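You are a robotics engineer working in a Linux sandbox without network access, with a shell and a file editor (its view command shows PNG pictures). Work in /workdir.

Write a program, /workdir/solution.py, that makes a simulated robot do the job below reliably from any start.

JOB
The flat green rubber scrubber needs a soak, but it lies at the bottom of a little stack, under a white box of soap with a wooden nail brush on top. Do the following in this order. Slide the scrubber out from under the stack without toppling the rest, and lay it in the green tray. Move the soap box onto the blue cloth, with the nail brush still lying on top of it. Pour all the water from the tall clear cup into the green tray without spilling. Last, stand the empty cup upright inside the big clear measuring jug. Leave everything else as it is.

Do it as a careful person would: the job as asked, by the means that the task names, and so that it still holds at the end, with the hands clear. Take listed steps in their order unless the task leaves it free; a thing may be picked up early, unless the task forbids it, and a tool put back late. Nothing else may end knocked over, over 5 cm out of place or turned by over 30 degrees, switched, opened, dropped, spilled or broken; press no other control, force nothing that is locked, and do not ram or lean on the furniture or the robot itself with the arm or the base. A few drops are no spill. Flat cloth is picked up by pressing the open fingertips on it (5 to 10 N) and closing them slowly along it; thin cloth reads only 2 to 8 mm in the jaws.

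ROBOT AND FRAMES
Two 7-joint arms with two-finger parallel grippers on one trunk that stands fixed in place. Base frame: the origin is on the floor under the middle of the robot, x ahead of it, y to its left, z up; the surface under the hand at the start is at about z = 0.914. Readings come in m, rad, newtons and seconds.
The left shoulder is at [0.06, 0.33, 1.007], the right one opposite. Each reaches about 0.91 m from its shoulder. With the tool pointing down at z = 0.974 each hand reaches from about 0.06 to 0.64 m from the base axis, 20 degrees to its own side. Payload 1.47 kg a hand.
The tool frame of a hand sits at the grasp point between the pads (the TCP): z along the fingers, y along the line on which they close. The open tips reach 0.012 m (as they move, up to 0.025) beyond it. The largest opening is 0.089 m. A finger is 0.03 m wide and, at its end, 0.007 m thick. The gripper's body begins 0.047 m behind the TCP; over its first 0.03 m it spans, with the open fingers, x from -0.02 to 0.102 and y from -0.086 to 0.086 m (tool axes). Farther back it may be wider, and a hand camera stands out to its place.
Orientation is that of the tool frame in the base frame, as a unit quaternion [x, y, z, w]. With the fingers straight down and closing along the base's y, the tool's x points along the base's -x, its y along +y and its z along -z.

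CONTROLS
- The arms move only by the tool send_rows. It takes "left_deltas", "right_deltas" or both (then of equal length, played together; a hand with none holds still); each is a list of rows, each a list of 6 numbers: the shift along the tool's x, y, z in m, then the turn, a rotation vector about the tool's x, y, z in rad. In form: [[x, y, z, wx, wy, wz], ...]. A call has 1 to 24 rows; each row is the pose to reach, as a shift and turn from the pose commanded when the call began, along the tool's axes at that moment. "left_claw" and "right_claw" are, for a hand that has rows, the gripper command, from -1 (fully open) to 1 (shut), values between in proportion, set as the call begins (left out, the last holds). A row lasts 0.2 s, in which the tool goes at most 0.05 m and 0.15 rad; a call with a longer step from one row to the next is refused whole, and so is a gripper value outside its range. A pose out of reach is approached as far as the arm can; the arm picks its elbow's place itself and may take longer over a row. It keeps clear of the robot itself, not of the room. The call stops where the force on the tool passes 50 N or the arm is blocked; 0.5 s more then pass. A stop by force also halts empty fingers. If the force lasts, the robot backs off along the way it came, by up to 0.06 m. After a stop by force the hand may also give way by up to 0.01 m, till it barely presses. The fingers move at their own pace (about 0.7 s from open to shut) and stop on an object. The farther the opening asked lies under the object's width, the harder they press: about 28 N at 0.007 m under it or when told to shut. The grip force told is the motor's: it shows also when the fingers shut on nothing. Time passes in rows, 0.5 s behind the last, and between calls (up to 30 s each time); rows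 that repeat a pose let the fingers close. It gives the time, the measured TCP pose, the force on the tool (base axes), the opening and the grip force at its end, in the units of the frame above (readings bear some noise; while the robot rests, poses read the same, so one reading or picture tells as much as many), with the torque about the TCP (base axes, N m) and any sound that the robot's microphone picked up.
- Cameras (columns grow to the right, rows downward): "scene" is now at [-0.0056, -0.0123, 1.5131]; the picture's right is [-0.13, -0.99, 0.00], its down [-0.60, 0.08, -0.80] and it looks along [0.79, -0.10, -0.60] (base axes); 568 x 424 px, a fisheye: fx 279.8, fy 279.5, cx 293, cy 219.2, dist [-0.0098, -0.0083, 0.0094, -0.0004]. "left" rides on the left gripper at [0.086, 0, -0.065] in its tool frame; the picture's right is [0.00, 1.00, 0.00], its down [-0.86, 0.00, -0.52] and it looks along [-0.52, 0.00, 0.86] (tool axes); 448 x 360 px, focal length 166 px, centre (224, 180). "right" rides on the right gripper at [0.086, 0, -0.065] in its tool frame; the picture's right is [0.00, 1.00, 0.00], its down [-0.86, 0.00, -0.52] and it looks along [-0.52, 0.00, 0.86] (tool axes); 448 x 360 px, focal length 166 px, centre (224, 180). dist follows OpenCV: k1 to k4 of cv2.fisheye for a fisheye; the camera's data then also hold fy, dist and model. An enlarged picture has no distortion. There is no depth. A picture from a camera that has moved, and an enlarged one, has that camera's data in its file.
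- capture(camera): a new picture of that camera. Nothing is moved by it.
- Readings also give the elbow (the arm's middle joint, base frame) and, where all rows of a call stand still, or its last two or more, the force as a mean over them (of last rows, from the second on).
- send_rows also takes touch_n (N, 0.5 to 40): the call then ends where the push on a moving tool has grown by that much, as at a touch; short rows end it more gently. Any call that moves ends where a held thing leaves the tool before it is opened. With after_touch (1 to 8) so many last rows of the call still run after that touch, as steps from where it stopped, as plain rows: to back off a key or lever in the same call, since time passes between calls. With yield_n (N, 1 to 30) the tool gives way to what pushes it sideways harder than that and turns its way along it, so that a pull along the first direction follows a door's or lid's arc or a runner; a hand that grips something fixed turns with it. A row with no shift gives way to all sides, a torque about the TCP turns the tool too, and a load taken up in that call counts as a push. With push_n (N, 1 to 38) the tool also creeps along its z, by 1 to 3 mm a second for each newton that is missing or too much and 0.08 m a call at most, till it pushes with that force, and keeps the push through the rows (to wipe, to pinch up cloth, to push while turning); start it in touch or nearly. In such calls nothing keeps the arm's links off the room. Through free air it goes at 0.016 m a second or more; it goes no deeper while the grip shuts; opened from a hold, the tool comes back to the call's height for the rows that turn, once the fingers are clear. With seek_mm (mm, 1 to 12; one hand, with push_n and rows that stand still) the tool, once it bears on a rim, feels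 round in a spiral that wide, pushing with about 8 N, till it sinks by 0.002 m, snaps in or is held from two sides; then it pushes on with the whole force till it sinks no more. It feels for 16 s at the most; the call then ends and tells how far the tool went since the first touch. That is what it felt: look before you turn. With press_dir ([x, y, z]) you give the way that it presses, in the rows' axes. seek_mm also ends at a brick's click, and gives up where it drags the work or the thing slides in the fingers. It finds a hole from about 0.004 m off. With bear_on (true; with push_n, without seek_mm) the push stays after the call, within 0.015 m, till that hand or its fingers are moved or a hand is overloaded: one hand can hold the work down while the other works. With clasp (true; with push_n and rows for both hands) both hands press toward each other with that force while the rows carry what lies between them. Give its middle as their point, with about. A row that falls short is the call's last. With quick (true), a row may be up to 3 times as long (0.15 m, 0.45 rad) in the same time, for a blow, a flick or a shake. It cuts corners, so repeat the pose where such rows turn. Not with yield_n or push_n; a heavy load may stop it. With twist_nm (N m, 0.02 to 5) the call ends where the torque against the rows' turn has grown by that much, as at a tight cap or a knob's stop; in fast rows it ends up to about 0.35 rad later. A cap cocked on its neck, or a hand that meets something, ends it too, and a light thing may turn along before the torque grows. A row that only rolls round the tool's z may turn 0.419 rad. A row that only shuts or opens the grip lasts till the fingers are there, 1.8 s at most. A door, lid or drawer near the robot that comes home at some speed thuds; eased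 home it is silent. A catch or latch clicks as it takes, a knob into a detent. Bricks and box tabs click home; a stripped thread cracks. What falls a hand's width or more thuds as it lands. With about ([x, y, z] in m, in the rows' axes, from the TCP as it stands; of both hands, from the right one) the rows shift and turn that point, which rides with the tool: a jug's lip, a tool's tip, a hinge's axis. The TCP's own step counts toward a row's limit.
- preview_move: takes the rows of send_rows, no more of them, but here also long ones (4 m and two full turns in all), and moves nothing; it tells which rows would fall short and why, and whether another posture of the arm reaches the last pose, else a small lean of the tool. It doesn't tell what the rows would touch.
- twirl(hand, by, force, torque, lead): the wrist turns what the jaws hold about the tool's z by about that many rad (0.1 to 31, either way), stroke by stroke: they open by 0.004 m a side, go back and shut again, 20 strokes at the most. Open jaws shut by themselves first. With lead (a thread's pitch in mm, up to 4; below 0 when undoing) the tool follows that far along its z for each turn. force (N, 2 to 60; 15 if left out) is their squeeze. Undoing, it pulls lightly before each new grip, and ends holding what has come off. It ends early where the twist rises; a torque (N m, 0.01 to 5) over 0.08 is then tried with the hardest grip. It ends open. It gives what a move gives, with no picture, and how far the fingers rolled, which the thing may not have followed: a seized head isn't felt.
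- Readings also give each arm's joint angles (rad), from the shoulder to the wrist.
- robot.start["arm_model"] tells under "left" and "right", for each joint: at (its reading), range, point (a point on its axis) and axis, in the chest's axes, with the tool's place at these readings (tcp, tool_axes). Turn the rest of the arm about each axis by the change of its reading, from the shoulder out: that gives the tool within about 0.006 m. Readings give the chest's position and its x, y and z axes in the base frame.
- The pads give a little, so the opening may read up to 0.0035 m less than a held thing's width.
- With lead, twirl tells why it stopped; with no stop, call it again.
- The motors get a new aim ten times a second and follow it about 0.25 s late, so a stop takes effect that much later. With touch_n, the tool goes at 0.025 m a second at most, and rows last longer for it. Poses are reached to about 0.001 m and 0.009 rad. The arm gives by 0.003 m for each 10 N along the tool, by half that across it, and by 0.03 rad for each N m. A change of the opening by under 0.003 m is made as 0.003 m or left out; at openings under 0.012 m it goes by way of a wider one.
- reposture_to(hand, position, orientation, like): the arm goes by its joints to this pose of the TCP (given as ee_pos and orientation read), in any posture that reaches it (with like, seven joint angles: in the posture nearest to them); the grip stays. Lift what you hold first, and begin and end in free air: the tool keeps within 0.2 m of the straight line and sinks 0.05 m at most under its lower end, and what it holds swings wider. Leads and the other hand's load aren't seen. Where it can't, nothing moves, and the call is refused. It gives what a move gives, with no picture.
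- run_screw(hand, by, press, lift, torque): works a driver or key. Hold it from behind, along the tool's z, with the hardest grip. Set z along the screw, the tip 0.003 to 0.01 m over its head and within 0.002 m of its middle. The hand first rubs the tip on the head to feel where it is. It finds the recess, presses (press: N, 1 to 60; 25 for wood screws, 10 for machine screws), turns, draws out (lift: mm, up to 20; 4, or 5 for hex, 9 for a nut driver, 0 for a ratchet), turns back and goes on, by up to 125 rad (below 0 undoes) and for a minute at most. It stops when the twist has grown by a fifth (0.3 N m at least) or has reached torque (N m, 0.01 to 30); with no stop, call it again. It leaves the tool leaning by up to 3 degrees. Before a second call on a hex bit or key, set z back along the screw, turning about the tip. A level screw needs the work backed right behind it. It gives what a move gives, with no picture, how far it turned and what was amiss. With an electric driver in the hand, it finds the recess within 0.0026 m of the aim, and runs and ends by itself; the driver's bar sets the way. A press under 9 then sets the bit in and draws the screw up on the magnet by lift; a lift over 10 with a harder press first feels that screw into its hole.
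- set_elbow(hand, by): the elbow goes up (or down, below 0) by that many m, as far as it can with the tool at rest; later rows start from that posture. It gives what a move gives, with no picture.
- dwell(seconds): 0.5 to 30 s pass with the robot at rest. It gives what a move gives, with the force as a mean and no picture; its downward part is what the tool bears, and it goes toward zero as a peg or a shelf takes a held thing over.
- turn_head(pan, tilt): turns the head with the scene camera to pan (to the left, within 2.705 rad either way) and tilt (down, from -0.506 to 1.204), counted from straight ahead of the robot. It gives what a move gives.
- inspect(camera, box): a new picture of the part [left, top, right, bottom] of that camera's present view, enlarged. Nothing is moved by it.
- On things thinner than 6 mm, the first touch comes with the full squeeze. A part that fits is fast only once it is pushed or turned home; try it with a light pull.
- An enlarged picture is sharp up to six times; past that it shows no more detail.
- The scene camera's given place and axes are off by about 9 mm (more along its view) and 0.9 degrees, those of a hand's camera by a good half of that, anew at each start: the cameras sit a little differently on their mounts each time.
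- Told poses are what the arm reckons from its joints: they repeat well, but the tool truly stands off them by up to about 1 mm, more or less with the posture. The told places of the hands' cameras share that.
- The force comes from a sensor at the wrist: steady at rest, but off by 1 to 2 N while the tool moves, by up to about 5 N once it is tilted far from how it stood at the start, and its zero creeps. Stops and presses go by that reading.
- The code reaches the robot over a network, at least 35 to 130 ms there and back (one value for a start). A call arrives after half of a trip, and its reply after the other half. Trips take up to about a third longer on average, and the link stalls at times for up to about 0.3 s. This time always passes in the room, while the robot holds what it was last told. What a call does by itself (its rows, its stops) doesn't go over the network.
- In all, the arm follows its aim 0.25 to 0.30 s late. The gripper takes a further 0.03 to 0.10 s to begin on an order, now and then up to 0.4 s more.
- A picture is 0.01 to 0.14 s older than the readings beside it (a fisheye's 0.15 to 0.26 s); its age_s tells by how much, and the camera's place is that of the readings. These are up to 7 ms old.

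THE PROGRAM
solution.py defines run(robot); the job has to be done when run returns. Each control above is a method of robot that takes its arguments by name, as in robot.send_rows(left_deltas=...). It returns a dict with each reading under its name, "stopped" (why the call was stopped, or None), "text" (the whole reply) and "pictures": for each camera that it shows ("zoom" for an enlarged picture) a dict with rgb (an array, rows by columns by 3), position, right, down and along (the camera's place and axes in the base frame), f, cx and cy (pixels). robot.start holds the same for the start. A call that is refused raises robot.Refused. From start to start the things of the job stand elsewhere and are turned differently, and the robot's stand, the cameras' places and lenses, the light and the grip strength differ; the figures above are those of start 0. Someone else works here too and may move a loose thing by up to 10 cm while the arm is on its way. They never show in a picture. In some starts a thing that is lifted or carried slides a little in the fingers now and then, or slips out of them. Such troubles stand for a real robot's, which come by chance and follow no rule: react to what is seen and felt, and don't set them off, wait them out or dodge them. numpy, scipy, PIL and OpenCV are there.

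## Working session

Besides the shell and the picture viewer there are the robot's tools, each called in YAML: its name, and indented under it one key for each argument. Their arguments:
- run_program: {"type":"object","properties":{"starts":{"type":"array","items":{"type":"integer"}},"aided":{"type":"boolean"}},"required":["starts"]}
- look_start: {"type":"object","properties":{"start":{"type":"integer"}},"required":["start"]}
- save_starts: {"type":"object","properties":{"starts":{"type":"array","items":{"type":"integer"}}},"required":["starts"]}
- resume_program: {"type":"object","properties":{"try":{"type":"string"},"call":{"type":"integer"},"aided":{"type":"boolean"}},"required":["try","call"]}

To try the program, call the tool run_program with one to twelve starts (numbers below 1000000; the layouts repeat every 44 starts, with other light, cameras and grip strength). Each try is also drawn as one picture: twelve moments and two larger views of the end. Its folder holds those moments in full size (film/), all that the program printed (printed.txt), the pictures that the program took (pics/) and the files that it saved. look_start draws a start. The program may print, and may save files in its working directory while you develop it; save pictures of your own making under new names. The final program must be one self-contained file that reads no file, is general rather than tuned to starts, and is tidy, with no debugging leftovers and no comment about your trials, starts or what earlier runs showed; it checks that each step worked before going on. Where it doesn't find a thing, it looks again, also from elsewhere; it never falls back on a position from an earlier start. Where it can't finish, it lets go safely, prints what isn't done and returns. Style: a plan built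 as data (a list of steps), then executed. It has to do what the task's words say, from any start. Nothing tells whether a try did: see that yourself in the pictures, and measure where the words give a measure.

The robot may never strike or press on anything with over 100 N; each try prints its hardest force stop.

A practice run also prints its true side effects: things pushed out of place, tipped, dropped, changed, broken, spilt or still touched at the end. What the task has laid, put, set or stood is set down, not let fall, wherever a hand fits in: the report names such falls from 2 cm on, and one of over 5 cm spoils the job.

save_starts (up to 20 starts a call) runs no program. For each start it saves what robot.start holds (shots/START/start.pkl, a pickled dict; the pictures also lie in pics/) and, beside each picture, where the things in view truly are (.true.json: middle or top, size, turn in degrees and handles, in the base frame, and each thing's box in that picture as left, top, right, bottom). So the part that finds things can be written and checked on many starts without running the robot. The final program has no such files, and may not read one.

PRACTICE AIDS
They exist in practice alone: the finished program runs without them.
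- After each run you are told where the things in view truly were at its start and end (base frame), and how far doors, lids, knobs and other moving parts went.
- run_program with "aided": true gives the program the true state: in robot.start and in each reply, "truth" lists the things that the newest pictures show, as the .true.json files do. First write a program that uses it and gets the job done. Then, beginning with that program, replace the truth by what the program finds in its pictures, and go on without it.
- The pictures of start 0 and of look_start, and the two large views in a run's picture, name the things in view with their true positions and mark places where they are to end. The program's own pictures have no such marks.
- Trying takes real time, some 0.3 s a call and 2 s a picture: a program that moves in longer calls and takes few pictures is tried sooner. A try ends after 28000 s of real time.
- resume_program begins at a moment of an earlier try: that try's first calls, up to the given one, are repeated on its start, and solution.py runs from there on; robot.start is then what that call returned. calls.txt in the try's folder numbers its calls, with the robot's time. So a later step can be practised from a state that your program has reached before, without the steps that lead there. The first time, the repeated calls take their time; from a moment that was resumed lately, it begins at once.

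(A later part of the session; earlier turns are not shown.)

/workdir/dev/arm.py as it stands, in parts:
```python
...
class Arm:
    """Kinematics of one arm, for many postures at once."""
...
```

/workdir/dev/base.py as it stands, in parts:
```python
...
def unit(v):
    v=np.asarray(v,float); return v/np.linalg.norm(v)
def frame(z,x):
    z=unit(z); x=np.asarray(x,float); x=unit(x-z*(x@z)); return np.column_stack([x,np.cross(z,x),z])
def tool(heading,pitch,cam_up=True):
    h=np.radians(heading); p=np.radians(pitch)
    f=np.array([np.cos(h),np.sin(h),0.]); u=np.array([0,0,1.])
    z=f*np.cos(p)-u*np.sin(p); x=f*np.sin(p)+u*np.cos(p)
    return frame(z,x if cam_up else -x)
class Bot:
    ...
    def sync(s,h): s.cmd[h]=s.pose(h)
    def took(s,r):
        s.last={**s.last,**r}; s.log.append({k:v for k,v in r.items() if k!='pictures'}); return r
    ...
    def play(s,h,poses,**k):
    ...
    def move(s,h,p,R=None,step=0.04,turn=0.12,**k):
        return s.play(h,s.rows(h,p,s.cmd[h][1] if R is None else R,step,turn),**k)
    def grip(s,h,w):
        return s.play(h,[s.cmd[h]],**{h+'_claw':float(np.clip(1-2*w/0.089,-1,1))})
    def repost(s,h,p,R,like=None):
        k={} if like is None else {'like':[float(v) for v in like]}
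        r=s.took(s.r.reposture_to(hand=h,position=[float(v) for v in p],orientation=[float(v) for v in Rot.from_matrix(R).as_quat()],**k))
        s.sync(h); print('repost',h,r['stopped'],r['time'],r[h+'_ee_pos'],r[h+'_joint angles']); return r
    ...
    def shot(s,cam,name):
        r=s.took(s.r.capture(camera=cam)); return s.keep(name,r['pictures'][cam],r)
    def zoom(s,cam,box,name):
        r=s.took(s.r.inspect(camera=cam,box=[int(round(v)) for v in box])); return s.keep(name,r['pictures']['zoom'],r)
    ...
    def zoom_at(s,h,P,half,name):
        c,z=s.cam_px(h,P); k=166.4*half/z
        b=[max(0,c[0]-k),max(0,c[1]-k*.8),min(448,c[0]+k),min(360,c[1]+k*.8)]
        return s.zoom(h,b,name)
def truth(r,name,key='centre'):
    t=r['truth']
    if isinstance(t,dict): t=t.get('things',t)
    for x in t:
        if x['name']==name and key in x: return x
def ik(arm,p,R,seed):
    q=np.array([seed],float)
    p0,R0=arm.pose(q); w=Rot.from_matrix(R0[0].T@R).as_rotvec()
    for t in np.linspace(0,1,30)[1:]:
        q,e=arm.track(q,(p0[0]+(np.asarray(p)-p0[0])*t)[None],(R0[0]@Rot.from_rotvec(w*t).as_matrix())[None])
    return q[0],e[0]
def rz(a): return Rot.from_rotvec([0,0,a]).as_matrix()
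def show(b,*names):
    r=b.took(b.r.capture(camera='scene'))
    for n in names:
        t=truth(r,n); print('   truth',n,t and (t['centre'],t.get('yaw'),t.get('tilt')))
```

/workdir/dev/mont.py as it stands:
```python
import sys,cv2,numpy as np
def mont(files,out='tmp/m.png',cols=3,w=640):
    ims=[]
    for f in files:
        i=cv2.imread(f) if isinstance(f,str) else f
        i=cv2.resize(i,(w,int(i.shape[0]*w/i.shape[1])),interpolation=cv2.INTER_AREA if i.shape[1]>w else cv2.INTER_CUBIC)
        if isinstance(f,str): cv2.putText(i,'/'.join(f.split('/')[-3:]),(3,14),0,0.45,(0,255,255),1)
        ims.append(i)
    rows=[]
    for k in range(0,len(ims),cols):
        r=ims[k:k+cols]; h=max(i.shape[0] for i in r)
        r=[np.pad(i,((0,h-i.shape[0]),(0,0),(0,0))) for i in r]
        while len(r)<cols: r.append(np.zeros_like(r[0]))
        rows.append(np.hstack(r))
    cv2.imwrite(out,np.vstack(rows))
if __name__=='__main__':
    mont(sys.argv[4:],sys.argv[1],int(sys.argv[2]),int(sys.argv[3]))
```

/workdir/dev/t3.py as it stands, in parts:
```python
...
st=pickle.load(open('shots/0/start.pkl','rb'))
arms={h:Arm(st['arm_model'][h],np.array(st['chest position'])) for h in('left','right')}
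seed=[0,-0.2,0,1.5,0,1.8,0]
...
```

```bash
cd /workdir; cat > dev/x2.py <<'E'
def run(robot):
    b=Bot(robot); st=robot.start
    arms={h:Arm(st['arm_model'][h],np.array(st['chest position'])) for h in('left','right')}
    seed=[0,-0.2,0,1.5,0,1.8,0]
    S=('silicone scrubber','soap box','nail brush')
    for h,y in (('left',0.3),('right',-0.3)):
        q,e=ik(arms[h],[0.45,y,1.22],tool(0,60),seed); b.repost(h,[0.45,y,1.22],tool(0,60),q); print(q)
    b.took(robot.turn_head(pan=-0.25,tilt=0.85))
    RL=tool(-90,55); pL=np.array([0.509,-0.128,0.957])
    b.move('left',pL+[0,0.04,0.16],RL); b.move('left',pL-RL[:,2]*0.06,RL); b.move('left',pL,RL,step=0.02,touch_n=6)
    b.zoom('scene',[230,140,370,280],'a')
    b.grip('left',0.05); show(b,*S); b.shot('left','a_left')
    z=unit([np.tan(np.radians(35)),np.tan(np.radians(0)),-1]); R=frame(z,[0,-1,0])
    tip=np.array([0.466,-0.158,0.928]); tcp=tip-R@[0,0,0.025]+[0,0,0.004]
    b.grip('right',0.0)
    b.move('right',tcp+[-0.04,-0.05,0.15],R); b.move('right',tcp+[-0.01,0,0.02],R); b.move('right',tcp+[0,0,0.008],R)
    r=b.move('right',tcp-[0,0,0.006],R,step=0.002,touch_n=3); b.sync('right')
    b.zoom('scene',[230,140,370,280],'b'); b.shot('right','b_right')
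    for k in range(4):
        p,R1=b.cmd['right']
        r=b.move('right',p+[-0.02,0,0],R1,step=0.004,push_n=5,press_dir=list(map(float,R1.T@[0,0,-1]))); b.sync('right')
        print(r['text'][:200]); print('leftF',r['left_force']); show(b,*S)
    b.zoom('scene',[230,140,370,280],'c')
    p,R1=b.cmd['right']
    b.move('right',p+[0,0,0.1]); b.move('right',[0.36,-0.2,1.1],tool(0,80)); b.shot('right','d'); b.zoom_at('right',[0.42,-0.15,0.92],0.08,'d_z')
    show(b,*S)
E
cat dev/base.py dev/arm.py dev/x2.py > solution.py
```

```text
(no output)
```

run_program:
  starts: [0]
  aided: true

```text
start 0: the program ran to its end; ended at 41 s after 31 calls; force stops 0; side effects: laundry soap is still touched; picture: runs/004_start0/film.png
truly, at the start (base frame, m): silicone scrubber middle [0.5, -0.149, 0.921], turned -90.0 degrees; peg tray top [0.452, 0.092, 0.918], turned 169.0 degrees; soap box middle [0.509, -0.155, 0.944], turned -90.0 degrees; face cloth middle [0.731, 0.078, 0.917], its own corners [[0.596, 0.216, 0.918], [0.593, -0.046, 0.917], [0.858, -0.054, 0.916], [0.862, 0.209, 0.919]], 100% lying open; tall plastic cup middle [0.511, 0.435, 0.987], turned 37.0 degrees; peg tray middle [0.452, 0.092, 0.934], turned 169.0 degrees; jug top [0.486, -0.468, 0.918], turned -70.0 degrees; nail brush middle [0.509, -0.155, 0.978], turned -90.0 degrees; striped sport socks middle [0.66, -0.15, 0.941]; striped sport socks middle [0.65, -0.27, 0.941]; measuring jug middle [0.491, -0.482, 0.986], turned -70.0 degrees
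truly, at the end (base frame, m): silicone scrubber middle [0.502, -0.149, 0.921], turned -90.0 degrees; peg tray top [0.452, 0.092, 0.918], turned 169.0 degrees; soap box middle [0.51, -0.155, 0.944], turned -90.0 degrees; face cloth middle [0.731, 0.078, 0.917], its own corners [[0.596, 0.216, 0.918], [0.593, -0.046, 0.917], [0.858, -0.054, 0.916], [0.862, 0.209, 0.919]], 100% lying open; tall plastic cup middle [0.511, 0.435, 0.987], turned 37.0 degrees; peg tray middle [0.452, 0.092, 0.934], turned 169.0 degrees; jug top [0.486, -0.468, 0.918], turned -70.0 degrees; nail brush middle [0.51, -0.155, 0.978], turned -90.0 degrees; striped sport socks middle [0.66, -0.15, 0.941]; striped sport socks middle [0.65, -0.27, 0.941]; top drawer middle [0.544, -0.22, 0.769], slid to 0.0 (shut 0.0, open 0.42); measuring jug middle [0.491, -0.482, 0.986], turned -70.0 degrees; worn sponge middle [0.624, -0.505, 0.925]; sink stopper middle [0.62, 0.28, 0.928], turned -90.0 degrees; lint roller middle [0.865, -0.32, 0.94], turned -80.0 degrees; kitchen scale middle [0.94, -0.12, 0.923], turned -90.0 degrees
truly, parts that move: top drawer slides from 0 (shut) to 420 (open) mm: 0 at the start, 0 to 0 on the way, 0 at the end; kitchen scale tare button slides from 0 (shut) to 2 (open) mm: -0 at the start, -0 to -0 on the way, -0 at the end
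.763, 0.559, 0.34, 1.738]
time: 29.4
left_ee_pos: [0.5098, -0.129, 0.9584]
left_orientation: [0.675, -0.674, 0.213, 0.211]
left_force: [-1.7, -0.2, -0.2]
left_ft_torque: [-0.02, -0.07, 0.05]
left_grip_width: 0.0612
left_grip_f
leftF [-1.7, -0.2, -0.2]
   truth silicone scrubber ([0.501, -0.149, 0.921], -90.0, 0)
   truth soap box ([0.51, -0.155, 0.944], -90.0, 0)
   truth nail brush ([0.509, -0.155, 0.978], -90.0, 0)
right t 31.3 at [0.4135, -0.158, 0.9364] err [ 1.2  1.  -7.8] F [2.3, 1.2, 5.5] w 0.0 22.9 q [-0.241, -0.738, 0.942, 2.822, 0.593, 0.333, 1.763]
time: 31.3
left_ee_pos: [0.5099, -0.129, 0.9584]
left_orientation: [0.675, -0.674, 0.213, 0.211]
left_force: [-1.4, -0.8, 0.1]
left_ft_torque: [0.0, -0.07, 0.04]
left_grip_width: 0.0612
left_grip_forc
leftF [-1.4, -0.8, 0.1]
   truth silicone scrubber ([0.501, -0.149, 0.921], -90.0, 0)
   truth soap box ([0.51, -0.155, 0.944], -90.0, 0)
   truth nail brush ([0.509, -0.155, 0.978], -90.0, 0)
right t 33.2 at [0.3932, -0.1582, 0.9367] err [-0.3 -0.2  0.3] F [1.1, 0.5, 4.7] w 0.0 23.3 q [-0.164, -0.824, 0.922, 2.866, 0.616, 0.393, 1.785]
time: 33.2
left_ee_pos: [0.51, -0.129, 0.9584]
left_orientation: [0.675, -0.674, 0.213, 0.211]
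left_force: [-1.2, -0.8, 0.0]
left_ft_torque: [-0.03, -0.06, 0.05]
left_grip_width: 0.0612
left_grip_forc
leftF [-1.2, -0.8, 0.0]
   truth silicone scrubber ([0.502, -0.149, 0.921], -90.0, 0)
   truth soap box ([0.51, -0.155, 0.944], -90.0, 0)
   truth nail brush ([0.509, -0.155, 0.978], -90.0, 0)
right t 35.2 at [0.3737, -0.1577, 0.9365] err [ 0.5  0.5 -0.2] F [2.7, 0.5, 6.3] w 0.0 22.5 q [-0.089, -0.911, 0.908, 2.909, 0.63, 0.452, 1.815]
time: 35.2
left_ee_pos: [0.51, -0.1289, 0.9584]
left_orientation: [0.675, -0.674, 0.213, 0.211]
left_force: [-1.0, -0.7, 0.1]
left_ft_torque: [-0.01, -0.06, 0.05]
left_grip_width: 0.0612
left_grip_for
leftF [-1.0, -0.7, 0.1]
   truth silicone scrubber ([0.502, -0.149, 0.921], -90.0, 0)
   truth soap box ([0.51, -0.155, 0.944], -90.0, 0)
   truth nail brush ([0.51, -0.155, 0.978], -90.0, 0)
right t 36.8 at [0.3735, -0.1584, 1.0335] err [-0.2 -0.7 -3. ] F [-1.0, 0.9, -0.2] w 0.0 22.8 q [-0.136, -1.056, 0.695, 2.707, 0.483, 0.799, 1.768]
right t 40.2 at [0.3603, -0.2011, 1.0968] err [ 0.3 -1.1 -3.2] F [-0.3, 0.3, -0.4] w 0.0 23.0 q [0.199, -0.646, 0.176, 2.269, 0.051, 1.361, 0.34]
   truth silicone scrubber ([0.502, -0.149, 0.921], -90.0, 0)
   truth soap box ([0.51, -0.155, 0.944], -90.0, 0)
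   truth nail brush ([0.51, -0.155, 0.978], -90.0, 0)
```

```bash
cd /workdir; R=runs/004_start0; grep -vE '^(left_|time)' $R/printed.txt | head -32; python3 dev/mont.py tmp/m.png 3 600 $R/a.png $R/b.png $R/c.png $R/a_left.png $R/b_right.png $R/d_z.png
```

```text
repost left None 3.6 [0.45, 0.2998, 1.22] [0.01, -0.621, 0.059, 2.065, 0.0, 1.176, 0.066]
[ 0.01723999 -0.62252161  0.05430158  2.06575641 -0.00358452  1.17517063
  0.07026736]
repost right None 7.3 [0.45, -0.3002, 1.22] [0.031, -0.621, 0.044, 2.063, -0.01, 1.176, 0.075]
[ 0.0172402  -0.62295436  0.05442463  2.06629656 -0.00347061  1.17501395
  0.07052917]
left t 12.0 at [0.5099, -0.0878, 1.1183] err [0.9 0.2 1.3] F [-0.8, -0.4, -0.2] w 0.0887 0.1 q [0.548, 0.183, 0.044, 1.56, 0.553, 1.096, -1.162]
left t 13.2 at [0.5102, -0.0939, 1.0079] err [ 1.2 -0.3  1.8] F [-0.1, -0.7, -0.5] w 0.0887 0.1 q [0.546, 0.236, 0.082, 1.791, 0.646, 0.84, -1.319]
left t 16.3 at [0.5099, -0.1293, 0.958] err [ 0.9 -1.3  1. ] F [-0.5, -0.5, -1.1] w 0.0887 0.2 q [0.581, 0.354, 0.115, 1.772, 0.663, 0.721, -1.328]
left t 17.7 at [0.5098, -0.129, 0.9584] err [ 0.8 -1.   1.4] F [-1.3, -0.5, -0.3] w 0.0612 28.4 q [0.581, 0.354, 0.115, 1.772, 0.663, 0.723, -1.328]
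   truth silicone scrubber ([0.501, -0.149, 0.921], -90.0, 0)
   truth soap box ([0.51, -0.155, 0.944], -90.0, 0)
   truth nail brush ([0.509, -0.155, 0.978], -90.0, 0)
right t 19.3 at [0.4499, -0.2999, 1.2202] err [-0.1  0.3  0.2] F [-1.0, 0.6, -0.2] w 0.0 23.1 q [0.031, -0.621, 0.044, 2.063, -0.01, 1.176, 0.075]
right t 22.9 at [0.4121, -0.208, 1.1016] err [ 0.4  0.  -0.9] F [-1.0, 0.9, -0.2] w 0.0 22.6 q [-0.281, -0.962, 0.531, 2.534, 0.414, 0.887, 1.59]
right t 24.3 at [0.4416, -0.1582, 0.9719] err [-0.1 -0.2 -0.6] F [-1.3, 1.0, -0.3] w 0.0 22.8 q [-0.332, -0.716, 0.895, 2.697, 0.529, 0.435, 1.724]
right t 25.1 at [0.4525, -0.1587, 0.9598] err [ 0.8 -0.7 -0.7] F [-1.1, 0.7, -0.3] w 0.0 22.7 q [-0.379, -0.649, 0.939, 2.69, 0.52, 0.367, 1.723]
STOP stopped in row 8 (right hand): the force on the tool changed by as much as was asked; the commanded pose now lies on the row's line, as far along as the tool got
right t 27.2 at [0.4523, -0.1583, 0.95] err [ 0.6 -0.3  3.5] F [-1.3, 0.6, 0.7] w 0.0 22.1 q [-0.387, -0.625, 0.965, 2.705, 0.525, 0.326, 1.73]
right t 29.4 at [0.4323, -0.159, 0.9442] err [ 0.  -0.7 -5.8] F [-1.1, 0.9, -0.2] w 0.0 22.4 q [-0.312, -0.684, 0.942, 2.763, 0.559, 0.34, 1.738]
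leftF [-1.7, -0.2, -0.2]
   truth silicone scrubber ([0.501, -0.149, 0.921], -90.0, 0)
   truth soap box ([0.51, -0.155, 0.944], -90.0, 0)
   truth nail brush ([0.509, -0.155, 0.978], -90.0, 0)
right t 31.3 at [0.4135, -0.158, 0.9364] err [ 1.2  1.  -7.8] F [2.3, 1.2, 5.5] w 0.0 22.9 q [-0.241, -0.738, 0.942, 2.822, 0.593, 0.333, 1.763]
leftF [-1.4, -0.8, 0.1]
   truth silicone scrubber ([0.501, -0.149, 0.921], -90.0, 0)
   truth soap box ([0.51, -0.155, 0.944], -90.0, 0)
   truth nail brush ([0.509, -0.155, 0.978], -90.0, 0)
right t 33.2 at [0.3932, -0.1582, 0.9367] err [-0.3 -0.2  0.3] F [1.1, 0.5, 4.7] w 0.0 23.3 q [-0.164, -0.824, 0.922, 2.866, 0.616, 0.393, 1.785]
leftF [-1.2, -0.8, 0.0]
   truth silicone scrubber ([0.502, -0.149, 0.921], -90.0, 0)
```

View /workdir/tmp/m.png

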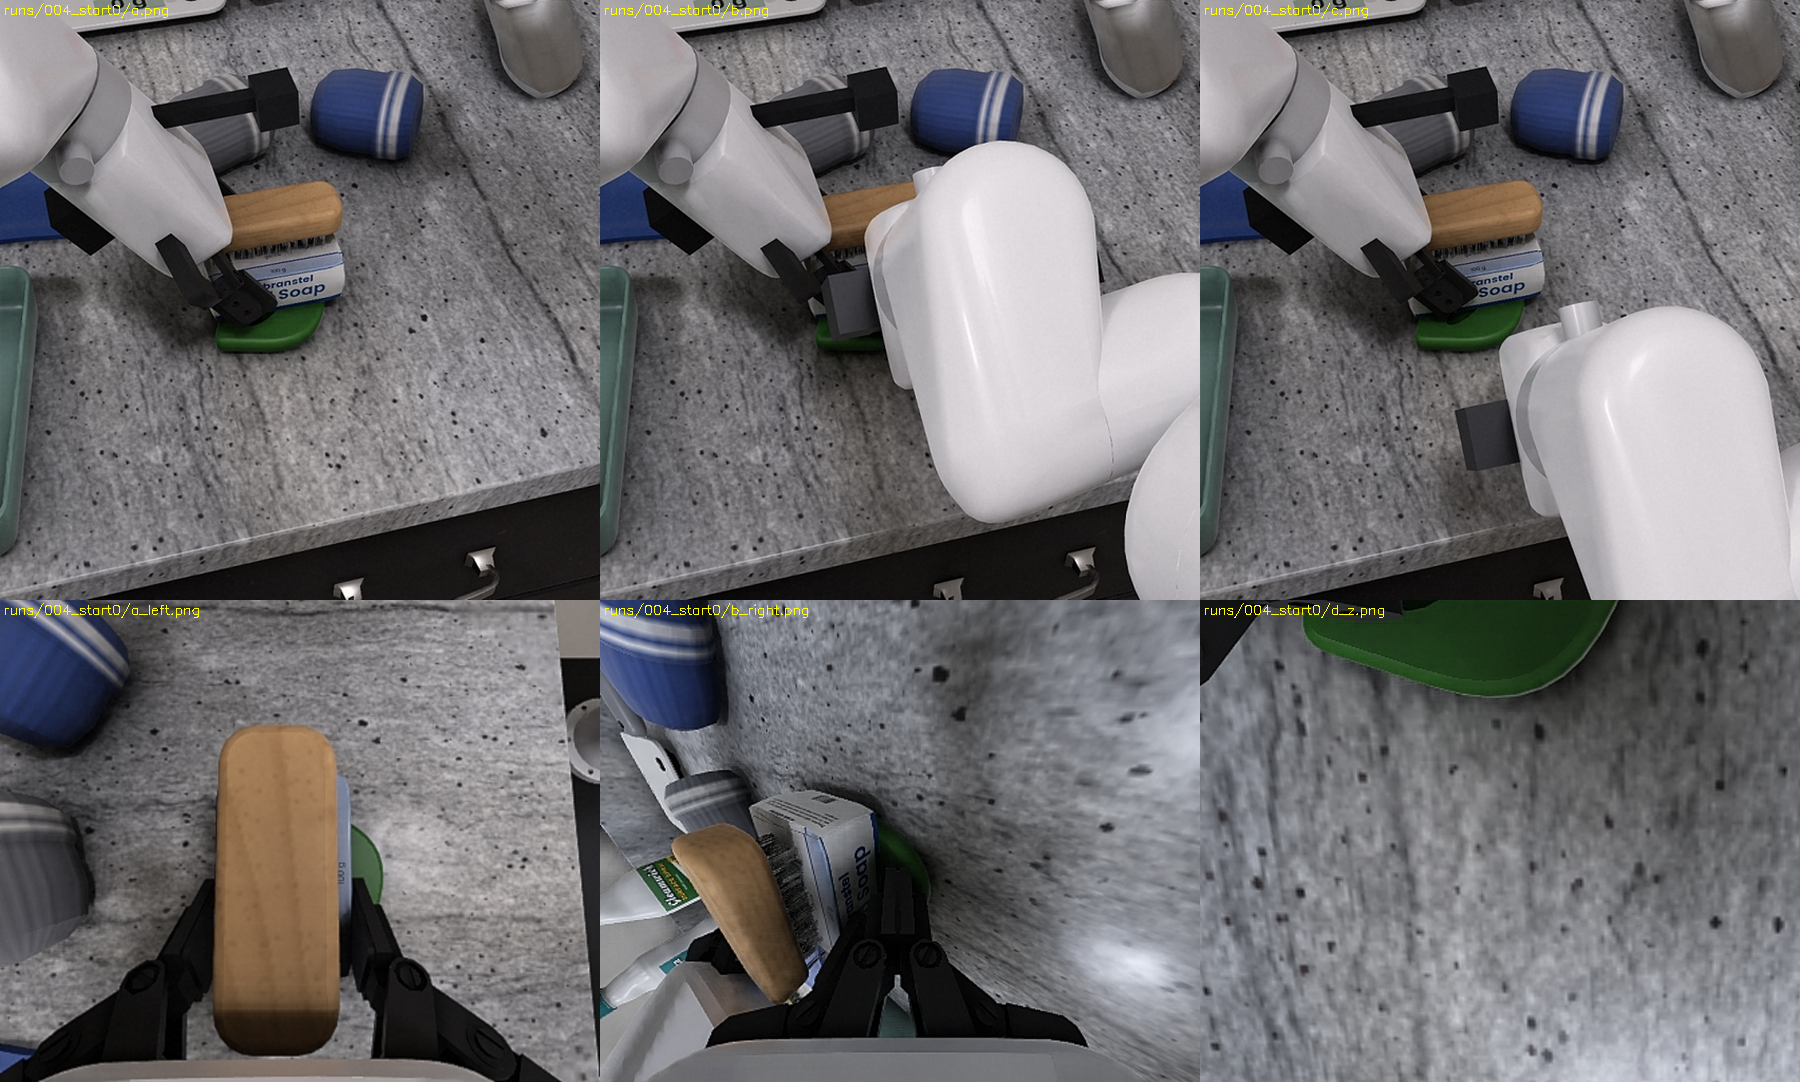

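```bash
cd /workdir; cat runs/004_start0/calls.txt | head -20; cat > dev/x3.py <<'E'
def run(robot):
    b=Bot(robot); S=('silicone scrubber','soap box','nail brush')
    p0,R0=b.cmd['right']; dn=list(map(float,R0.T@[0,0,-1]))
    for lift,F in ((0,6),(0,15),(0.002,6),(0,15)):
        print('== lift',lift,'F',F)
        if lift: b.move('left',b.cmd['left'][0]+[0,0,lift])
        b.move('right',p0,R0); r=b.play('right',[b.cmd['right']]*8,push_n=F,press_dir=dn); b.sync('right')
        for k in range(2):
            p,R1=b.cmd['right']
            r=b.move('right',p+[-0.003,0,0],R1,step=0.001,push_n=F,press_dir=dn); b.sync('right')
            print('leftF',r['left_force'])
        r=b.took(robot.capture(camera='left')); t=truth(r,S[0]); print(t)
        b.move('right',b.cmd['right'][0]+[0,0,0.008]); 
        if t: p0=p0*[0,1,1]+[0.4523+t['centre'][0]-0.501,0,0]
        b.move('right',p0+[0,0,0.006],R0)
E
cat dev/base.py dev/arm.py dev/x3.py > solution.py
```

```text
1 3.6 s reposture_to
2 7.3 s reposture_to
3 8.6 s turn_head
4 12.0 s send_rows
5 13.2 s send_rows
6 16.3 s send_rows
7 16.4 s inspect
8 17.7 s send_rows
9 17.8 s capture
10 17.9 s capture
11 19.3 s send_rows
12 22.9 s send_rows
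13 24.3 s send_rows
14 25.1 s send_rows
15 27.2 s send_rows
16 27.3 s inspect
17 27.5 s capture
18 29.4 s send_rows
19 29.4 s capture
20 31.3 s send_rows
```

resume_program:
  try: "004_start0"
  call: 15
  aided: true

```text
start 0: the program ran to its end; ended at 59 s after 29 calls; force stops 3, the hardest at 50 N; side effects: scrubber is still touched; laundry soap is still touched; picture: runs/005_start0/film.png
truly, at the start (base frame, m): silicone scrubber middle [0.5, -0.149, 0.921], turned -90.0 degrees; peg tray top [0.452, 0.092, 0.918], turned 169.0 degrees; soap box middle [0.509, -0.155, 0.944], turned -90.0 degrees; face cloth middle [0.731, 0.078, 0.917], its own corners [[0.596, 0.216, 0.918], [0.593, -0.046, 0.917], [0.858, -0.054, 0.916], [0.862, 0.209, 0.919]], 100% lying open; tall plastic cup middle [0.511, 0.435, 0.987], turned 37.0 degrees; peg tray middle [0.452, 0.092, 0.934], turned 169.0 degrees; jug top [0.486, -0.468, 0.918], turned -70.0 degrees; nail brush middle [0.509, -0.155, 0.978], turned -90.0 degrees; striped sport socks middle [0.66, -0.15, 0.941]; striped sport socks middle [0.65, -0.27, 0.941]; measuring jug middle [0.491, -0.482, 0.986], turned -70.0 degrees
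truly, at the end (base frame, m): silicone scrubber middle [0.526, -0.149, 0.921], turned -91.0 degrees; peg tray top [0.452, 0.092, 0.918], turned 169.0 degrees; soap box middle [0.516, -0.153, 0.948], turned -89.0 degrees; face cloth middle [0.731, 0.078, 0.917], its own corners [[0.596, 0.216, 0.918], [0.593, -0.046, 0.917], [0.858, -0.054, 0.916], [0.862, 0.209, 0.919]], 100% lying open; tall plastic cup middle [0.511, 0.435, 0.987], turned 37.0 degrees; peg tray middle [0.452, 0.092, 0.934], turned 169.0 degrees; jug top [0.486, -0.468, 0.918], turned -70.0 degrees; nail brush middle [0.515, -0.153, 0.982], turned -89.0 degrees; striped sport socks middle [0.66, -0.15, 0.941]; striped sport socks middle [0.65, -0.27, 0.941]; top drawer middle [0.544, -0.22, 0.769], slid to 0.0 (shut 0.0, open 0.42); measuring jug middle [0.491, -0.482, 0.986], turned -70.0 degrees; kitchen scale tare button middle [0.854, -0.175, 0.933], slid to -0.0 (shut 0.0, open 0.002); worn sponge middle [0.624, -0.505, 0.925]; powder scoop middle [0.77, -0.45, 0.935], turned -10.0 degrees; sink stopper middle [0.62, 0.28, 0.928], turned -90.0 degrees
truly, parts that move: top drawer slides from 0 (shut) to 420 (open) mm: 0 at the start, 0 to 0 on the way, 0 at the end; kitchen scale tare button slides from 0 (shut) to 2 (open) mm: -0 at the start, -0 to -0 on the way, -0 at the end
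t [0.5103, -0.1283, 0.9596] err [ 0.1  0.4 -0.6] F [-0.5, -0.7, -2.5] w 0.0612 27.7 q [0.581, 0.353, 0.115, 1.77, 0.66, 0.724, -1.325]
right t 45.0 at [0.4524, -0.1586, 0.947] err [-1.9 -0.2 -3. ] F [-3.4, -0.3, 8.7] w 0.0004 1.1 q [-0.384, -0.611, 0.962, 2.709, 0.527, 0.316, 1.723]
right t 47.3 at [0.4533, -0.1582, 0.9471] err [-1.   0.2 -2.9] F [-2.3, 0.9, 5.4] w 0.0004 0.1 q [-0.391, -0.609, 0.963, 2.702, 0.524, 0.323, 1.723]
right t 48.7 at [0.4501, -0.1582, 0.946] err [-0.2  0.  -1.1] F [0.7, 1.3, 5.4] w 0.0008 2.1 q [-0.382, -0.62, 0.965, 2.71, 0.527, 0.325, 1.728]
leftF [-0.3, -0.7, -2.0]
right t 50.1 at [0.4486, -0.1582, 0.9454] err [ 1.5  0.  -0.6] F [2.7, 1.2, 5.6] w 0.0008 3.0 q [-0.375, -0.625, 0.963, 2.717, 0.531, 0.323, 1.73]
leftF [-0.6, -0.7, -1.7]
{'name': 'silicone scrubber', 'centre': [0.512, -0.149, 0.922], 'size': [0.079, 0.095, 0.014], 'yaw': -91.0, 'tilt': 2, 'foot_top_z': [0.914, 0.93]}
right t 51.0 at [0.4467, -0.1586, 0.9506] err [-1.9 -0.4 -2.8] F [-1.0, 0.8, -0.4] w 0.0 0.0 q [-0.367, -0.644, 0.944, 2.709, 0.527, 0.361, 1.726]
right t 51.8 at [0.4608, -0.1583, 0.9528] err [-2.5  0.1 -3.2] F [-4.7, 0.8, -1.2] w 0.0 0.1 q [-0.421, -0.602, 0.97, 2.672, 0.501, 0.34, 1.723]
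== lift 0 F 15
right t 52.6 at [0.4613, -0.1587, 0.95] err [-2.  -0.3  0. ] F [-5.1, -0.5, 3.9] w 0.0 0.2 q [-0.424, -0.592, 0.979, 2.681, 0.504, 0.316, 1.724]
STOP stopped in row 4 (right hand): the force on the tool passed its limit at 50 N (the readings are from after the stop) (hand on the other arm); the commanded pose is now the measured one
right t 53.9 at [0.4599, -0.1577, 0.9503] err [-3.4  0.7  0.3] F [-2.1, 0.9, -0.1] w 0.0 0.1 q [-0.414, -0.597, 0.976, 2.688, 0.513, 0.311, 1.724]
right t 55.3 at [0.4599, -0.1571, 0.9461] err [ 3.   0.6 -4.2] F [-2.0, -1.0, 12.4] w 0.0011 2.7 q [-0.415, -0.586, 0.993, 2.702, 0.52, 0.269, 1.733]
leftF [-0.3, -0.6, -2.5]
right t 56.8 at [0.4589, -0.157, 0.9454] err [ 2.   0.1 -0.7] F [2.3, -1.4, 14.1] w 0.0021 6.9 q [-0.41, -0.59, 0.995, 2.71, 0.525, 0.255, 1.737]
leftF [-1.1, -0.7, -1.9]
{'name': 'silicone scrubber', 'centre': [0.52, -0.149, 0.923], 'size': [0.079, 0.095, 0.014], 'yaw': -92.0, 'tilt': 3, 'foot_top_z': [0.913, 0.932]}
right t 57.7 at [0.4566, -0.1569, 0.9461] err [-2.3  0.1 -7.3] F [0.9, 1.1, 3.3] w 0.0004 1.4 q [-0.403, -0.599, 0.984, 2.705, 0.522, 0.286, 1.731]
right t 58.5 at [0.466, -0.1577, 0.9476] err [-5.3  0.7 -8.4] F [-8.9, 3.1, 5.1] w 0.0 0.0 q [-0.456, -0.567, 0.995, 2.656, 0.487, 0.33, 1.723]
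```

```bash
cd /workdir; head -24 runs/005_start0/printed.txt | cut -c1-170
```

```text
== lift 0 F 6
right t 28.1 at [0.4525, -0.1584, 0.95] err [0. 0. 0.] F [-1.2, 0.8, 0.2] w 0.0 22.6 q [-0.387, -0.627, 0.965, 2.705, 0.525, 0.326, 1.73]
right t 30.3 at [0.4524, -0.1585, 0.9496] err [-0.1 -0.1 -0.4] F [-3.4, -0.7, 5.7] w 0.0 22.3 q [-0.386, -0.625, 0.965, 2.709, 0.527, 0.318, 1.73]
right t 31.7 at [0.4506, -0.1582, 0.9494] err [ 1.2  0.3 -0.2] F [1.8, 0.6, 5.1] w 0.0 22.1 q [-0.377, -0.632, 0.965, 2.717, 0.532, 0.312, 1.733]
leftF [-2.0, 0.0, -0.3]
right t 33.1 at [0.449, -0.1581, 0.9493] err [ 1.4  0.1 -0.1] F [3.3, 0.4, 5.3] w 0.0 22.8 q [-0.37, -0.639, 0.963, 2.721, 0.536, 0.312, 1.735]
leftF [-1.5, -0.8, -0.9]
{'name': 'silicone scrubber', 'centre': [0.501, -0.149, 0.92], 'size': [0.079, 0.095, 0.014], 'yaw': -90.0, 'tilt': 0, 'foot_top_z': [0.914, 0.927]}
right t 34.1 at [0.4463, -0.1589, 0.9535] err [-2.7 -0.8 -3.8] F [-1.2, 0.8, -0.3] w 0.0 22.8 q [-0.358, -0.656, 0.942, 2.716, 0.534, 0.351, 1.728]
right t 34.9 at [0.4496, -0.1586, 0.9518] err [-2.7 -0.2 -4.2] F [-1.1, 1.1, -0.1] w 0.0 22.8 q [-0.382, -0.641, 0.956, 2.7, 0.52, 0.358, 1.73]
== lift 0 F 15
right t 35.7 at [0.4501, -0.1584, 0.9496] err [-2.2  0.  -0.4] F [-4.0, 0.9, 6.6] w 0.0 23.3 q [-0.379, -0.632, 0.958, 2.707, 0.525, 0.339, 1.728]
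STOP stopped in row 7 (right hand): the force on the tool passed its limit at 50 N (the readings are from after the stop); the commanded pose is now the measured one
right t 37.6 at [0.4503, -0.1566, 0.9501] err [-2.   1.8  0.1] F [-1.5, 0.7, 2.5] w 0.0 0.1 q [-0.375, -0.63, 0.96, 2.709, 0.529, 0.326, 1.728]
STOP stopped in row 4 (right hand): the force on the tool passed its limit at 50 N (the readings are from after the stop); the commanded pose is now the measured one
right t 39.4 at [0.4472, -0.1561, 0.9487] err [-0.1  0.5 -1.4] F [-2.4, 1.2, 2.7] w 0.0 0.2 q [-0.361, -0.639, 0.962, 2.726, 0.539, 0.309, 1.733]
leftF [-2.0, -0.3, 1.7]
right t 40.9 at [0.4467, -0.1559, 0.9483] err [ 2.5  0.2 -0.4] F [-4.4, -3.4, 13.8] w 0.0008 1.5 q [-0.358, -0.641, 0.97, 2.735, 0.545, 0.288, 1.738]
leftF [-2.5, -0.6, 0.7]
{'name': 'silicone scrubber', 'centre': [0.503, -0.148, 0.92], 'size': [0.079, 0.095, 0.014], 'yaw': -91.0, 'tilt': 0, 'foot_top_z': [0.913, 0.927]}
right t 41.8 at [0.4453, -0.1556, 0.9492] err [-1.4  0.3 -7.1] F [0.5, 0.7, 1.6] w 0.0 0.0 q [-0.354, -0.648, 0.962, 2.731, 0.543, 0.309, 1.737]
right t 42.6 at [0.453, -0.1577, 0.9496] err [-1.3  0.7 -6.4] F [0.1, 2.2, 1.7] w 0.0 0.0 q [-0.387, -0.614, 0.956, 2.697, 0.524, 0.335, 1.721]
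== lift 0.002 F 6
left t 44.2 at [0.5103, -0.1283, 0.9596] err [ 0.1  0.4 -0.6] F [-0.5, -0.7, -2.5] w 0.0612 27.7 q [0.581, 0.353, 0.115, 1.77, 0.66, 0.724, -1.325]
```

```bash
cd /workdir; cat > dev/x4.py <<'E'
def run(robot):
    b=Bot(robot); S=('silicone scrubber','soap box','nail brush')
    p,R=b.cmd['left']
    b.move('left',p+[0,0,0.02],step=0.01); print(robot.dwell(seconds=1)['left_force'])
    b.move('left',p+[0,0,0.09],step=0.02); b.shot('left','a')
    Rn=rz(np.radians(70))@R; off=rz(np.radians(70))@(p-[0.510,-0.155,0.927])
    b.move('left',np.array([0.73,0.078,1.017])+off,Rn,step=0.02,turn=0.08); b.shot('left','b')
    b.move('left',np.array([0.73,0.078,0.93])+off,Rn,step=0.02)
    b.move('left',np.array([0.73,0.078,0.91])+off,Rn,step=0.002,touch_n=3); b.grip('left',0.089); b.shot('left','c')
    b.move('left',b.cmd['left'][0]-Rn[:,2]*0.1,step=0.02); b.shot('left','d'); print(truth(b.last,S[1]),truth(b.last,S[2]))
    b.move('left',[0.45,0.3,1.22],tool(0,60))
    Rr=tool(0,58.7); b.move('right',np.array([0.5,-0.149,1.13])-Rr@[0.086,0,-0.065],Rr)
    b.zoom_at('right',[0.5,-0.149,0.928],0.075,'e')
    b.move('right',np.array([0.35,-0.149,1.08])-tool(0,35)@[0.086,0,-0.065],tool(0,35))
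    b.zoom_at('right',[0.5,-0.149,0.928],0.075,'f')
E
cat dev/base.py dev/arm.py dev/x4.py > solution.py
```

```text
(no output)
```

resume_program:
  try: "004_start0"
  call: 8
  aided: true

```text
start 0: the program ran to its end; ended at 41 s after 17 calls; force stops 0; side effects: none; picture: runs/006_start0/film.png
truly, at the start (base frame, m): silicone scrubber middle [0.5, -0.149, 0.921], turned -90.0 degrees; peg tray top [0.452, 0.092, 0.918], turned 169.0 degrees; soap box middle [0.509, -0.155, 0.944], turned -90.0 degrees; face cloth middle [0.731, 0.078, 0.917], its own corners [[0.596, 0.216, 0.918], [0.593, -0.046, 0.917], [0.858, -0.054, 0.916], [0.862, 0.209, 0.919]], 100% lying open; tall plastic cup middle [0.511, 0.435, 0.987], turned 37.0 degrees; peg tray middle [0.452, 0.092, 0.934], turned 169.0 degrees; jug top [0.486, -0.468, 0.918], turned -70.0 degrees; nail brush middle [0.509, -0.155, 0.978], turned -90.0 degrees; striped sport socks middle [0.66, -0.15, 0.941]; striped sport socks middle [0.65, -0.27, 0.941]; measuring jug middle [0.491, -0.482, 0.986], turned -70.0 degrees
truly, at the end (base frame, m): silicone scrubber middle [0.501, -0.149, 0.921], turned -90.0 degrees; peg tray top [0.452, 0.092, 0.918], turned 169.0 degrees; soap box middle [0.73, 0.079, 0.936], turned -20.0 degrees; face cloth middle [0.732, 0.078, 0.917], its own corners [[0.596, 0.216, 0.917], [0.593, -0.046, 0.917], [0.858, -0.054, 0.916], [0.862, 0.209, 0.919]], 100% lying open; tall plastic cup middle [0.511, 0.435, 0.987], turned 37.0 degrees; peg tray middle [0.452, 0.092, 0.934], turned 169.0 degrees; jug top [0.486, -0.468, 0.918], turned -70.0 degrees; top drawer middle [0.544, -0.22, 0.769], slid to 0.0 (shut 0.0, open 0.42); striped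 sport socks middle [0.66, -0.15, 0.941]; striped sport socks middle [0.65, -0.27, 0.941]; sink stopper middle [0.62, 0.28, 0.928], turned -90.0 degrees; measuring jug middle [0.491, -0.482, 0.986], turned -70.0 degrees; sponge middle [0.66, 0.4, 0.93]; nail brush middle [0.73, 0.078, 0.97], turned -20.0 degrees; scrubbing brush middle [0.79, 0.383, 0.956], turned -82.0 degrees; worn sponge middle [0.624, -0.505, 0.925]
truly, parts that move: top drawer slides from 0 (shut) to 420 (open) mm: 0 at the start, 0 to 0 on the way, 0 at the end; kitchen scale tare button slides from 0 (shut) to 2 (open) mm: -0 at the start, -0 to -0 on the way, -0 at the end
left t 19.0 at [0.5095, -0.1282, 0.9781] err [-0.5  0.6 -0.4] F [-0.4, -1.0, -2.1] w 0.0612 27.6 q [0.579, 0.328, 0.112, 1.752, 0.644, 0.759, -1.299]
[-0.5, -0.7, -2.2]
left t 22.0 at [0.5101, -0.1274, 1.0479] err [ 0.1  1.4 -0.6] F [-0.8, -0.7, -2.4] w 0.0612 28.1 q [0.572, 0.274, 0.101, 1.637, 0.574, 0.908, -1.189]
left t 26.2 at [0.705, 0.0877, 1.0475] err [-0.4  0.7 -1. ] F [-0.4, 0.0, -2.5] w 0.0612 27.6 q [0.658, 0.328, -0.34, 1.662, 0.187, 0.562, -0.103]
left t 28.1 at [0.7058, 0.0877, 0.9602] err [ 0.4  0.7 -1.3] F [-0.7, -0.2, -2.4] w 0.0612 27.6 q [0.616, 0.417, -0.278, 1.789, 0.257, 0.346, -0.161]
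STOP stopped in row 6 (left hand): the force on the tool changed by as much as was asked; the commanded pose now lies on the row's line, as far along as the tool got
left t 29.9 at [0.7056, 0.0877, 0.9544] err [ 0.2  0.7 12.9] F [-1.1, -0.2, -0.3] w 0.0612 27.7 q [0.613, 0.424, -0.271, 1.798, 0.26, 0.328, -0.164]
left t 31.1 at [0.7055, 0.0877, 0.9545] err [-0.1  0.   0.1] F [-0.6, -0.4, -0.8] w 0.0887 0.0 q [0.613, 0.422, -0.271, 1.798, 0.26, 0.328, -0.164]
left t 33.1 at [0.6512, 0.1069, 1.0359] err [-0.6 -0.3 -0.5] F [-0.6, 0.0, -1.1] w 0.0887 0.1 q [0.702, 0.138, -0.353, 1.943, 0.089, 0.456, -0.042]
{'name': 'soap box', 'centre': [0.73, 0.079, 0.936], 'size': [0.092, 0.062, 0.034], 'yaw': -20.0, 'tilt': 0, 'foot_top_z': [0.919, 0.953]} {'name': 'nail brush', 'centre': [0.73, 0.078, 0.97], 'size': [0.095, 0.036, 0.034], 'yaw': -20.0, 'tilt': 0, 'foot_top_z': [0.953, 0.987]}
left t 35.7 at [0.4503, 0.3008, 1.2211] err [0.3 0.8 1.1] F [-1.0, 0.3, -0.3] w 0.0887 0.1 q [0.541, -0.654, -0.26, 2.054, -0.321, 1.22, 0.323]
right t 37.7 at [0.4604, -0.1489, 1.0287] err [ 0.1  0.1 -1.1] F [-0.9, 0.6, -0.2] w 0.0887 0.1 q [0.028, -0.511, 0.445, 2.498, -0.045, 0.623, 0.506]
right t 40.4 at [0.3541, -0.1495, 0.9717] err [ 0.2 -0.5 -0.6] F [-1.8, 1.7, -0.4] w 0.0887 0.1 q [0.744, -0.862, 0.063, 2.991, -1.225, 0.625, 1.709]
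```

```bash
cd /workdir; cat > dev/cam.py <<'E'
import numpy as np,cv2,pickle
def proj(pic,P):
    d=(np.asarray(P)-pic['position'])@np.array([pic['right'],pic['down'],pic['along']]).T
    if pic.get('model')=='fisheye':
        r=np.hypot(d[...,0],d[...,1]); t=np.arctan2(r,d[...,2]); k=pic['dist']; t=t*(1+k[0]*t**2+k[1]*t**4+k[2]*t**6+k[3]*t**8); return np.stack([pic['cx']+pic['f']*t*d[...,0]/r,pic['cy']+pic['fy']*t*d[...,1]/r],-1)
    return np.stack([pic['cx']+pic['f']*d[...,0]/d[...,2],pic['cy']+pic['f']*d[...,1]/d[...,2]],-1)
def ortho(pic,c,z,half,res,grid=0.01):
    n=int(round(2*half/res)); a=(np.arange(n)-n/2)*res
    X,Y=np.meshgrid(c[0]-a,c[1]-a,indexing='ij')
    uv=proj(pic,np.stack([X,Y,np.full_like(X,z)],-1)).astype(np.float32)
    im=cv2.remap(np.ascontiguousarray(pic['rgb'][...,::-1]),uv[...,0],uv[...,1],cv2.INTER_CUBIC)
    if grid:
        for k in np.arange(-int(half/grid),int(half/grid)+1):
            i=int(round(n/2+k*grid/res)); col=(0,0,255) if k==0 else (0,255,255)
            if 0<=i<n: im[i,::3]=col; im[::3,i]=col
    return im
def load(f): return pickle.load(open(f,'rb'))['pic']
E
python3 -c "
import sys; sys.path.insert(0,'dev')
from cam import *; from mont import mont
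R='runs/006_start0/'
a=ortho(load(R+'e.pkl'),[0.509,-0.155],0.924,0.07,0.0002)
b=ortho(load('runs/003_start0/b_stack_z.pkl'),[0.509,-0.155],0.924,0.07,0.0002)
mont([a,b,R+'f.png',R+'a.png',R+'c.png',R+'d.png'],'tmp/m.png',3,640)
"
```

```text
(no output)
```

View /workdir/tmp/m.png

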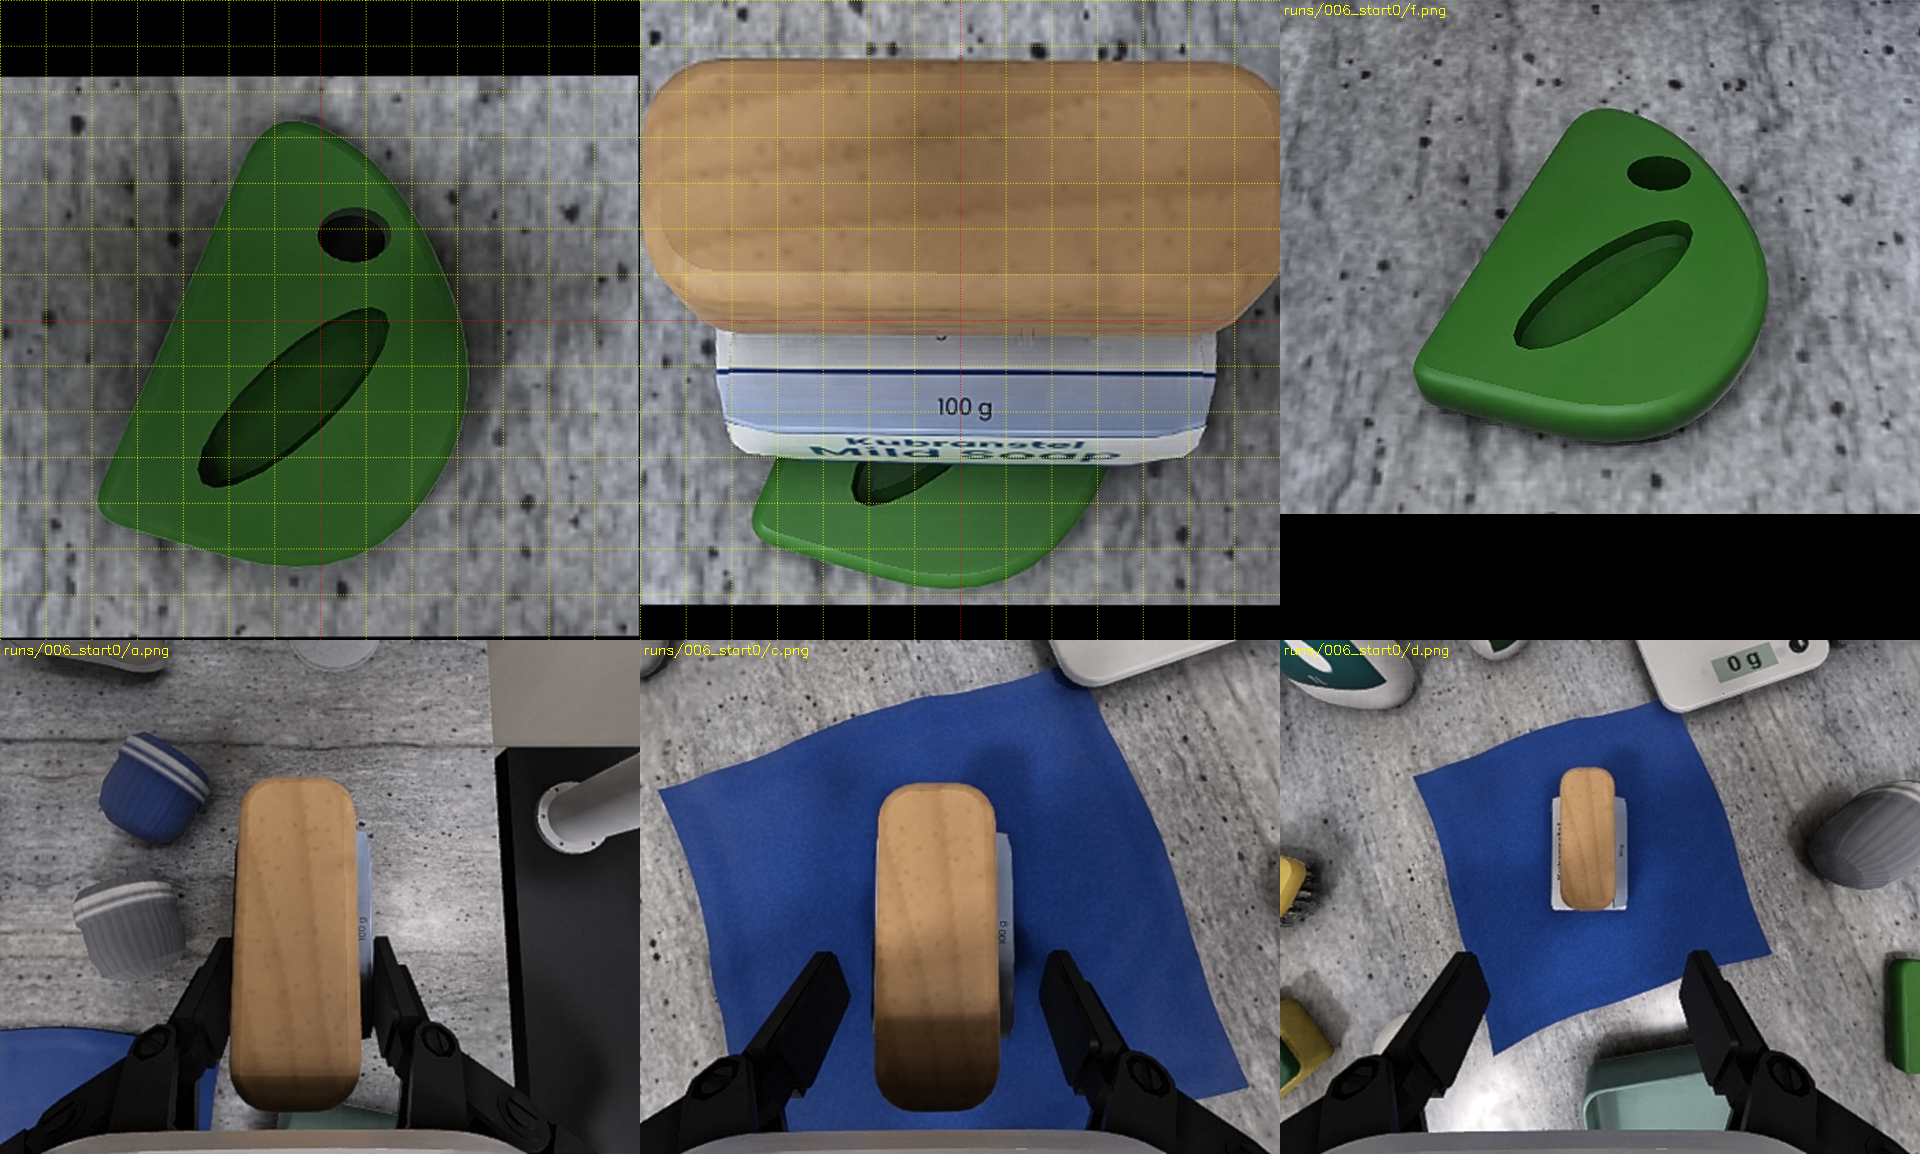

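```bash
cd /workdir; cat > dev/x5.py <<'E'
def run(robot):
    b=Bot(robot); S='silicone scrubber'
    def where():
        r=b.took(robot.capture(camera='right')); t=truth(r,S); print('     >>',t and (t['centre'],t['yaw'],t['tilt'])); return np.array(t['centre']),np.radians(t['yaw']+90)
    b.move('right',[0.42,-0.15,1.1],tool(0,80)); b.move('right',[0.45,-0.15,1.05],tool(90,90)); b.move('right',[0.45,-0.15,1.05],tool(180,90))
    b.grip('right',0.0); c,a=where()
    R=tool(180,90)
    for F in (3,7):
        p=c+rz(a)@[-0.02,-0.02,0]; p[2]=0.928+0.025
        b.move('right',p+[0,0,0.006],R); r=b.move('right',p-[0,0,0.004],R,step=0.002,touch_n=2); b.sync('right')
        b.play('right',[b.cmd['right']]*6,push_n=F); 
        for k in range(3):
            b.move('right',b.cmd['right'][0]+[-0.005,0,0],step=0.001,push_n=F)
        b.move('right',b.cmd['right'][0]+[0,0,0.03]); b.sync('right'); b.move('right',b.cmd['right'][0]+[-0.03,0,0.03]); c,a=where()
    b.grip('right',0.089)
    for front in (-0.020,-0.028,-0.033,-0.037):
        print('front',front)
        Rg=rz(a)@R; p=c+rz(a)@[0.009+front-0.015,0.001,0]; p[2]=0.914+0.002+0.017
        b.move('right',p+[0,0,0.03],Rg); b.move('right',p,Rg,step=0.005,touch_n=4); b.grip('right',0.05); b.play('right',[b.cmd['right']]*3); where()
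        b.move('right',b.cmd['right'][0]+rz(a)@[-0.01,0,0],step=0.002); where()
        b.grip('right',0.089); b.move('right',b.cmd['right'][0]+[0,0,0.05]); c,a=where()
E
cat dev/base.py dev/arm.py dev/x5.py > solution.py; tail -3 runs/006_start0/calls.txt
```

```text
23 37.8 s inspect
24 40.4 s send_rows
25 40.5 s inspect
```

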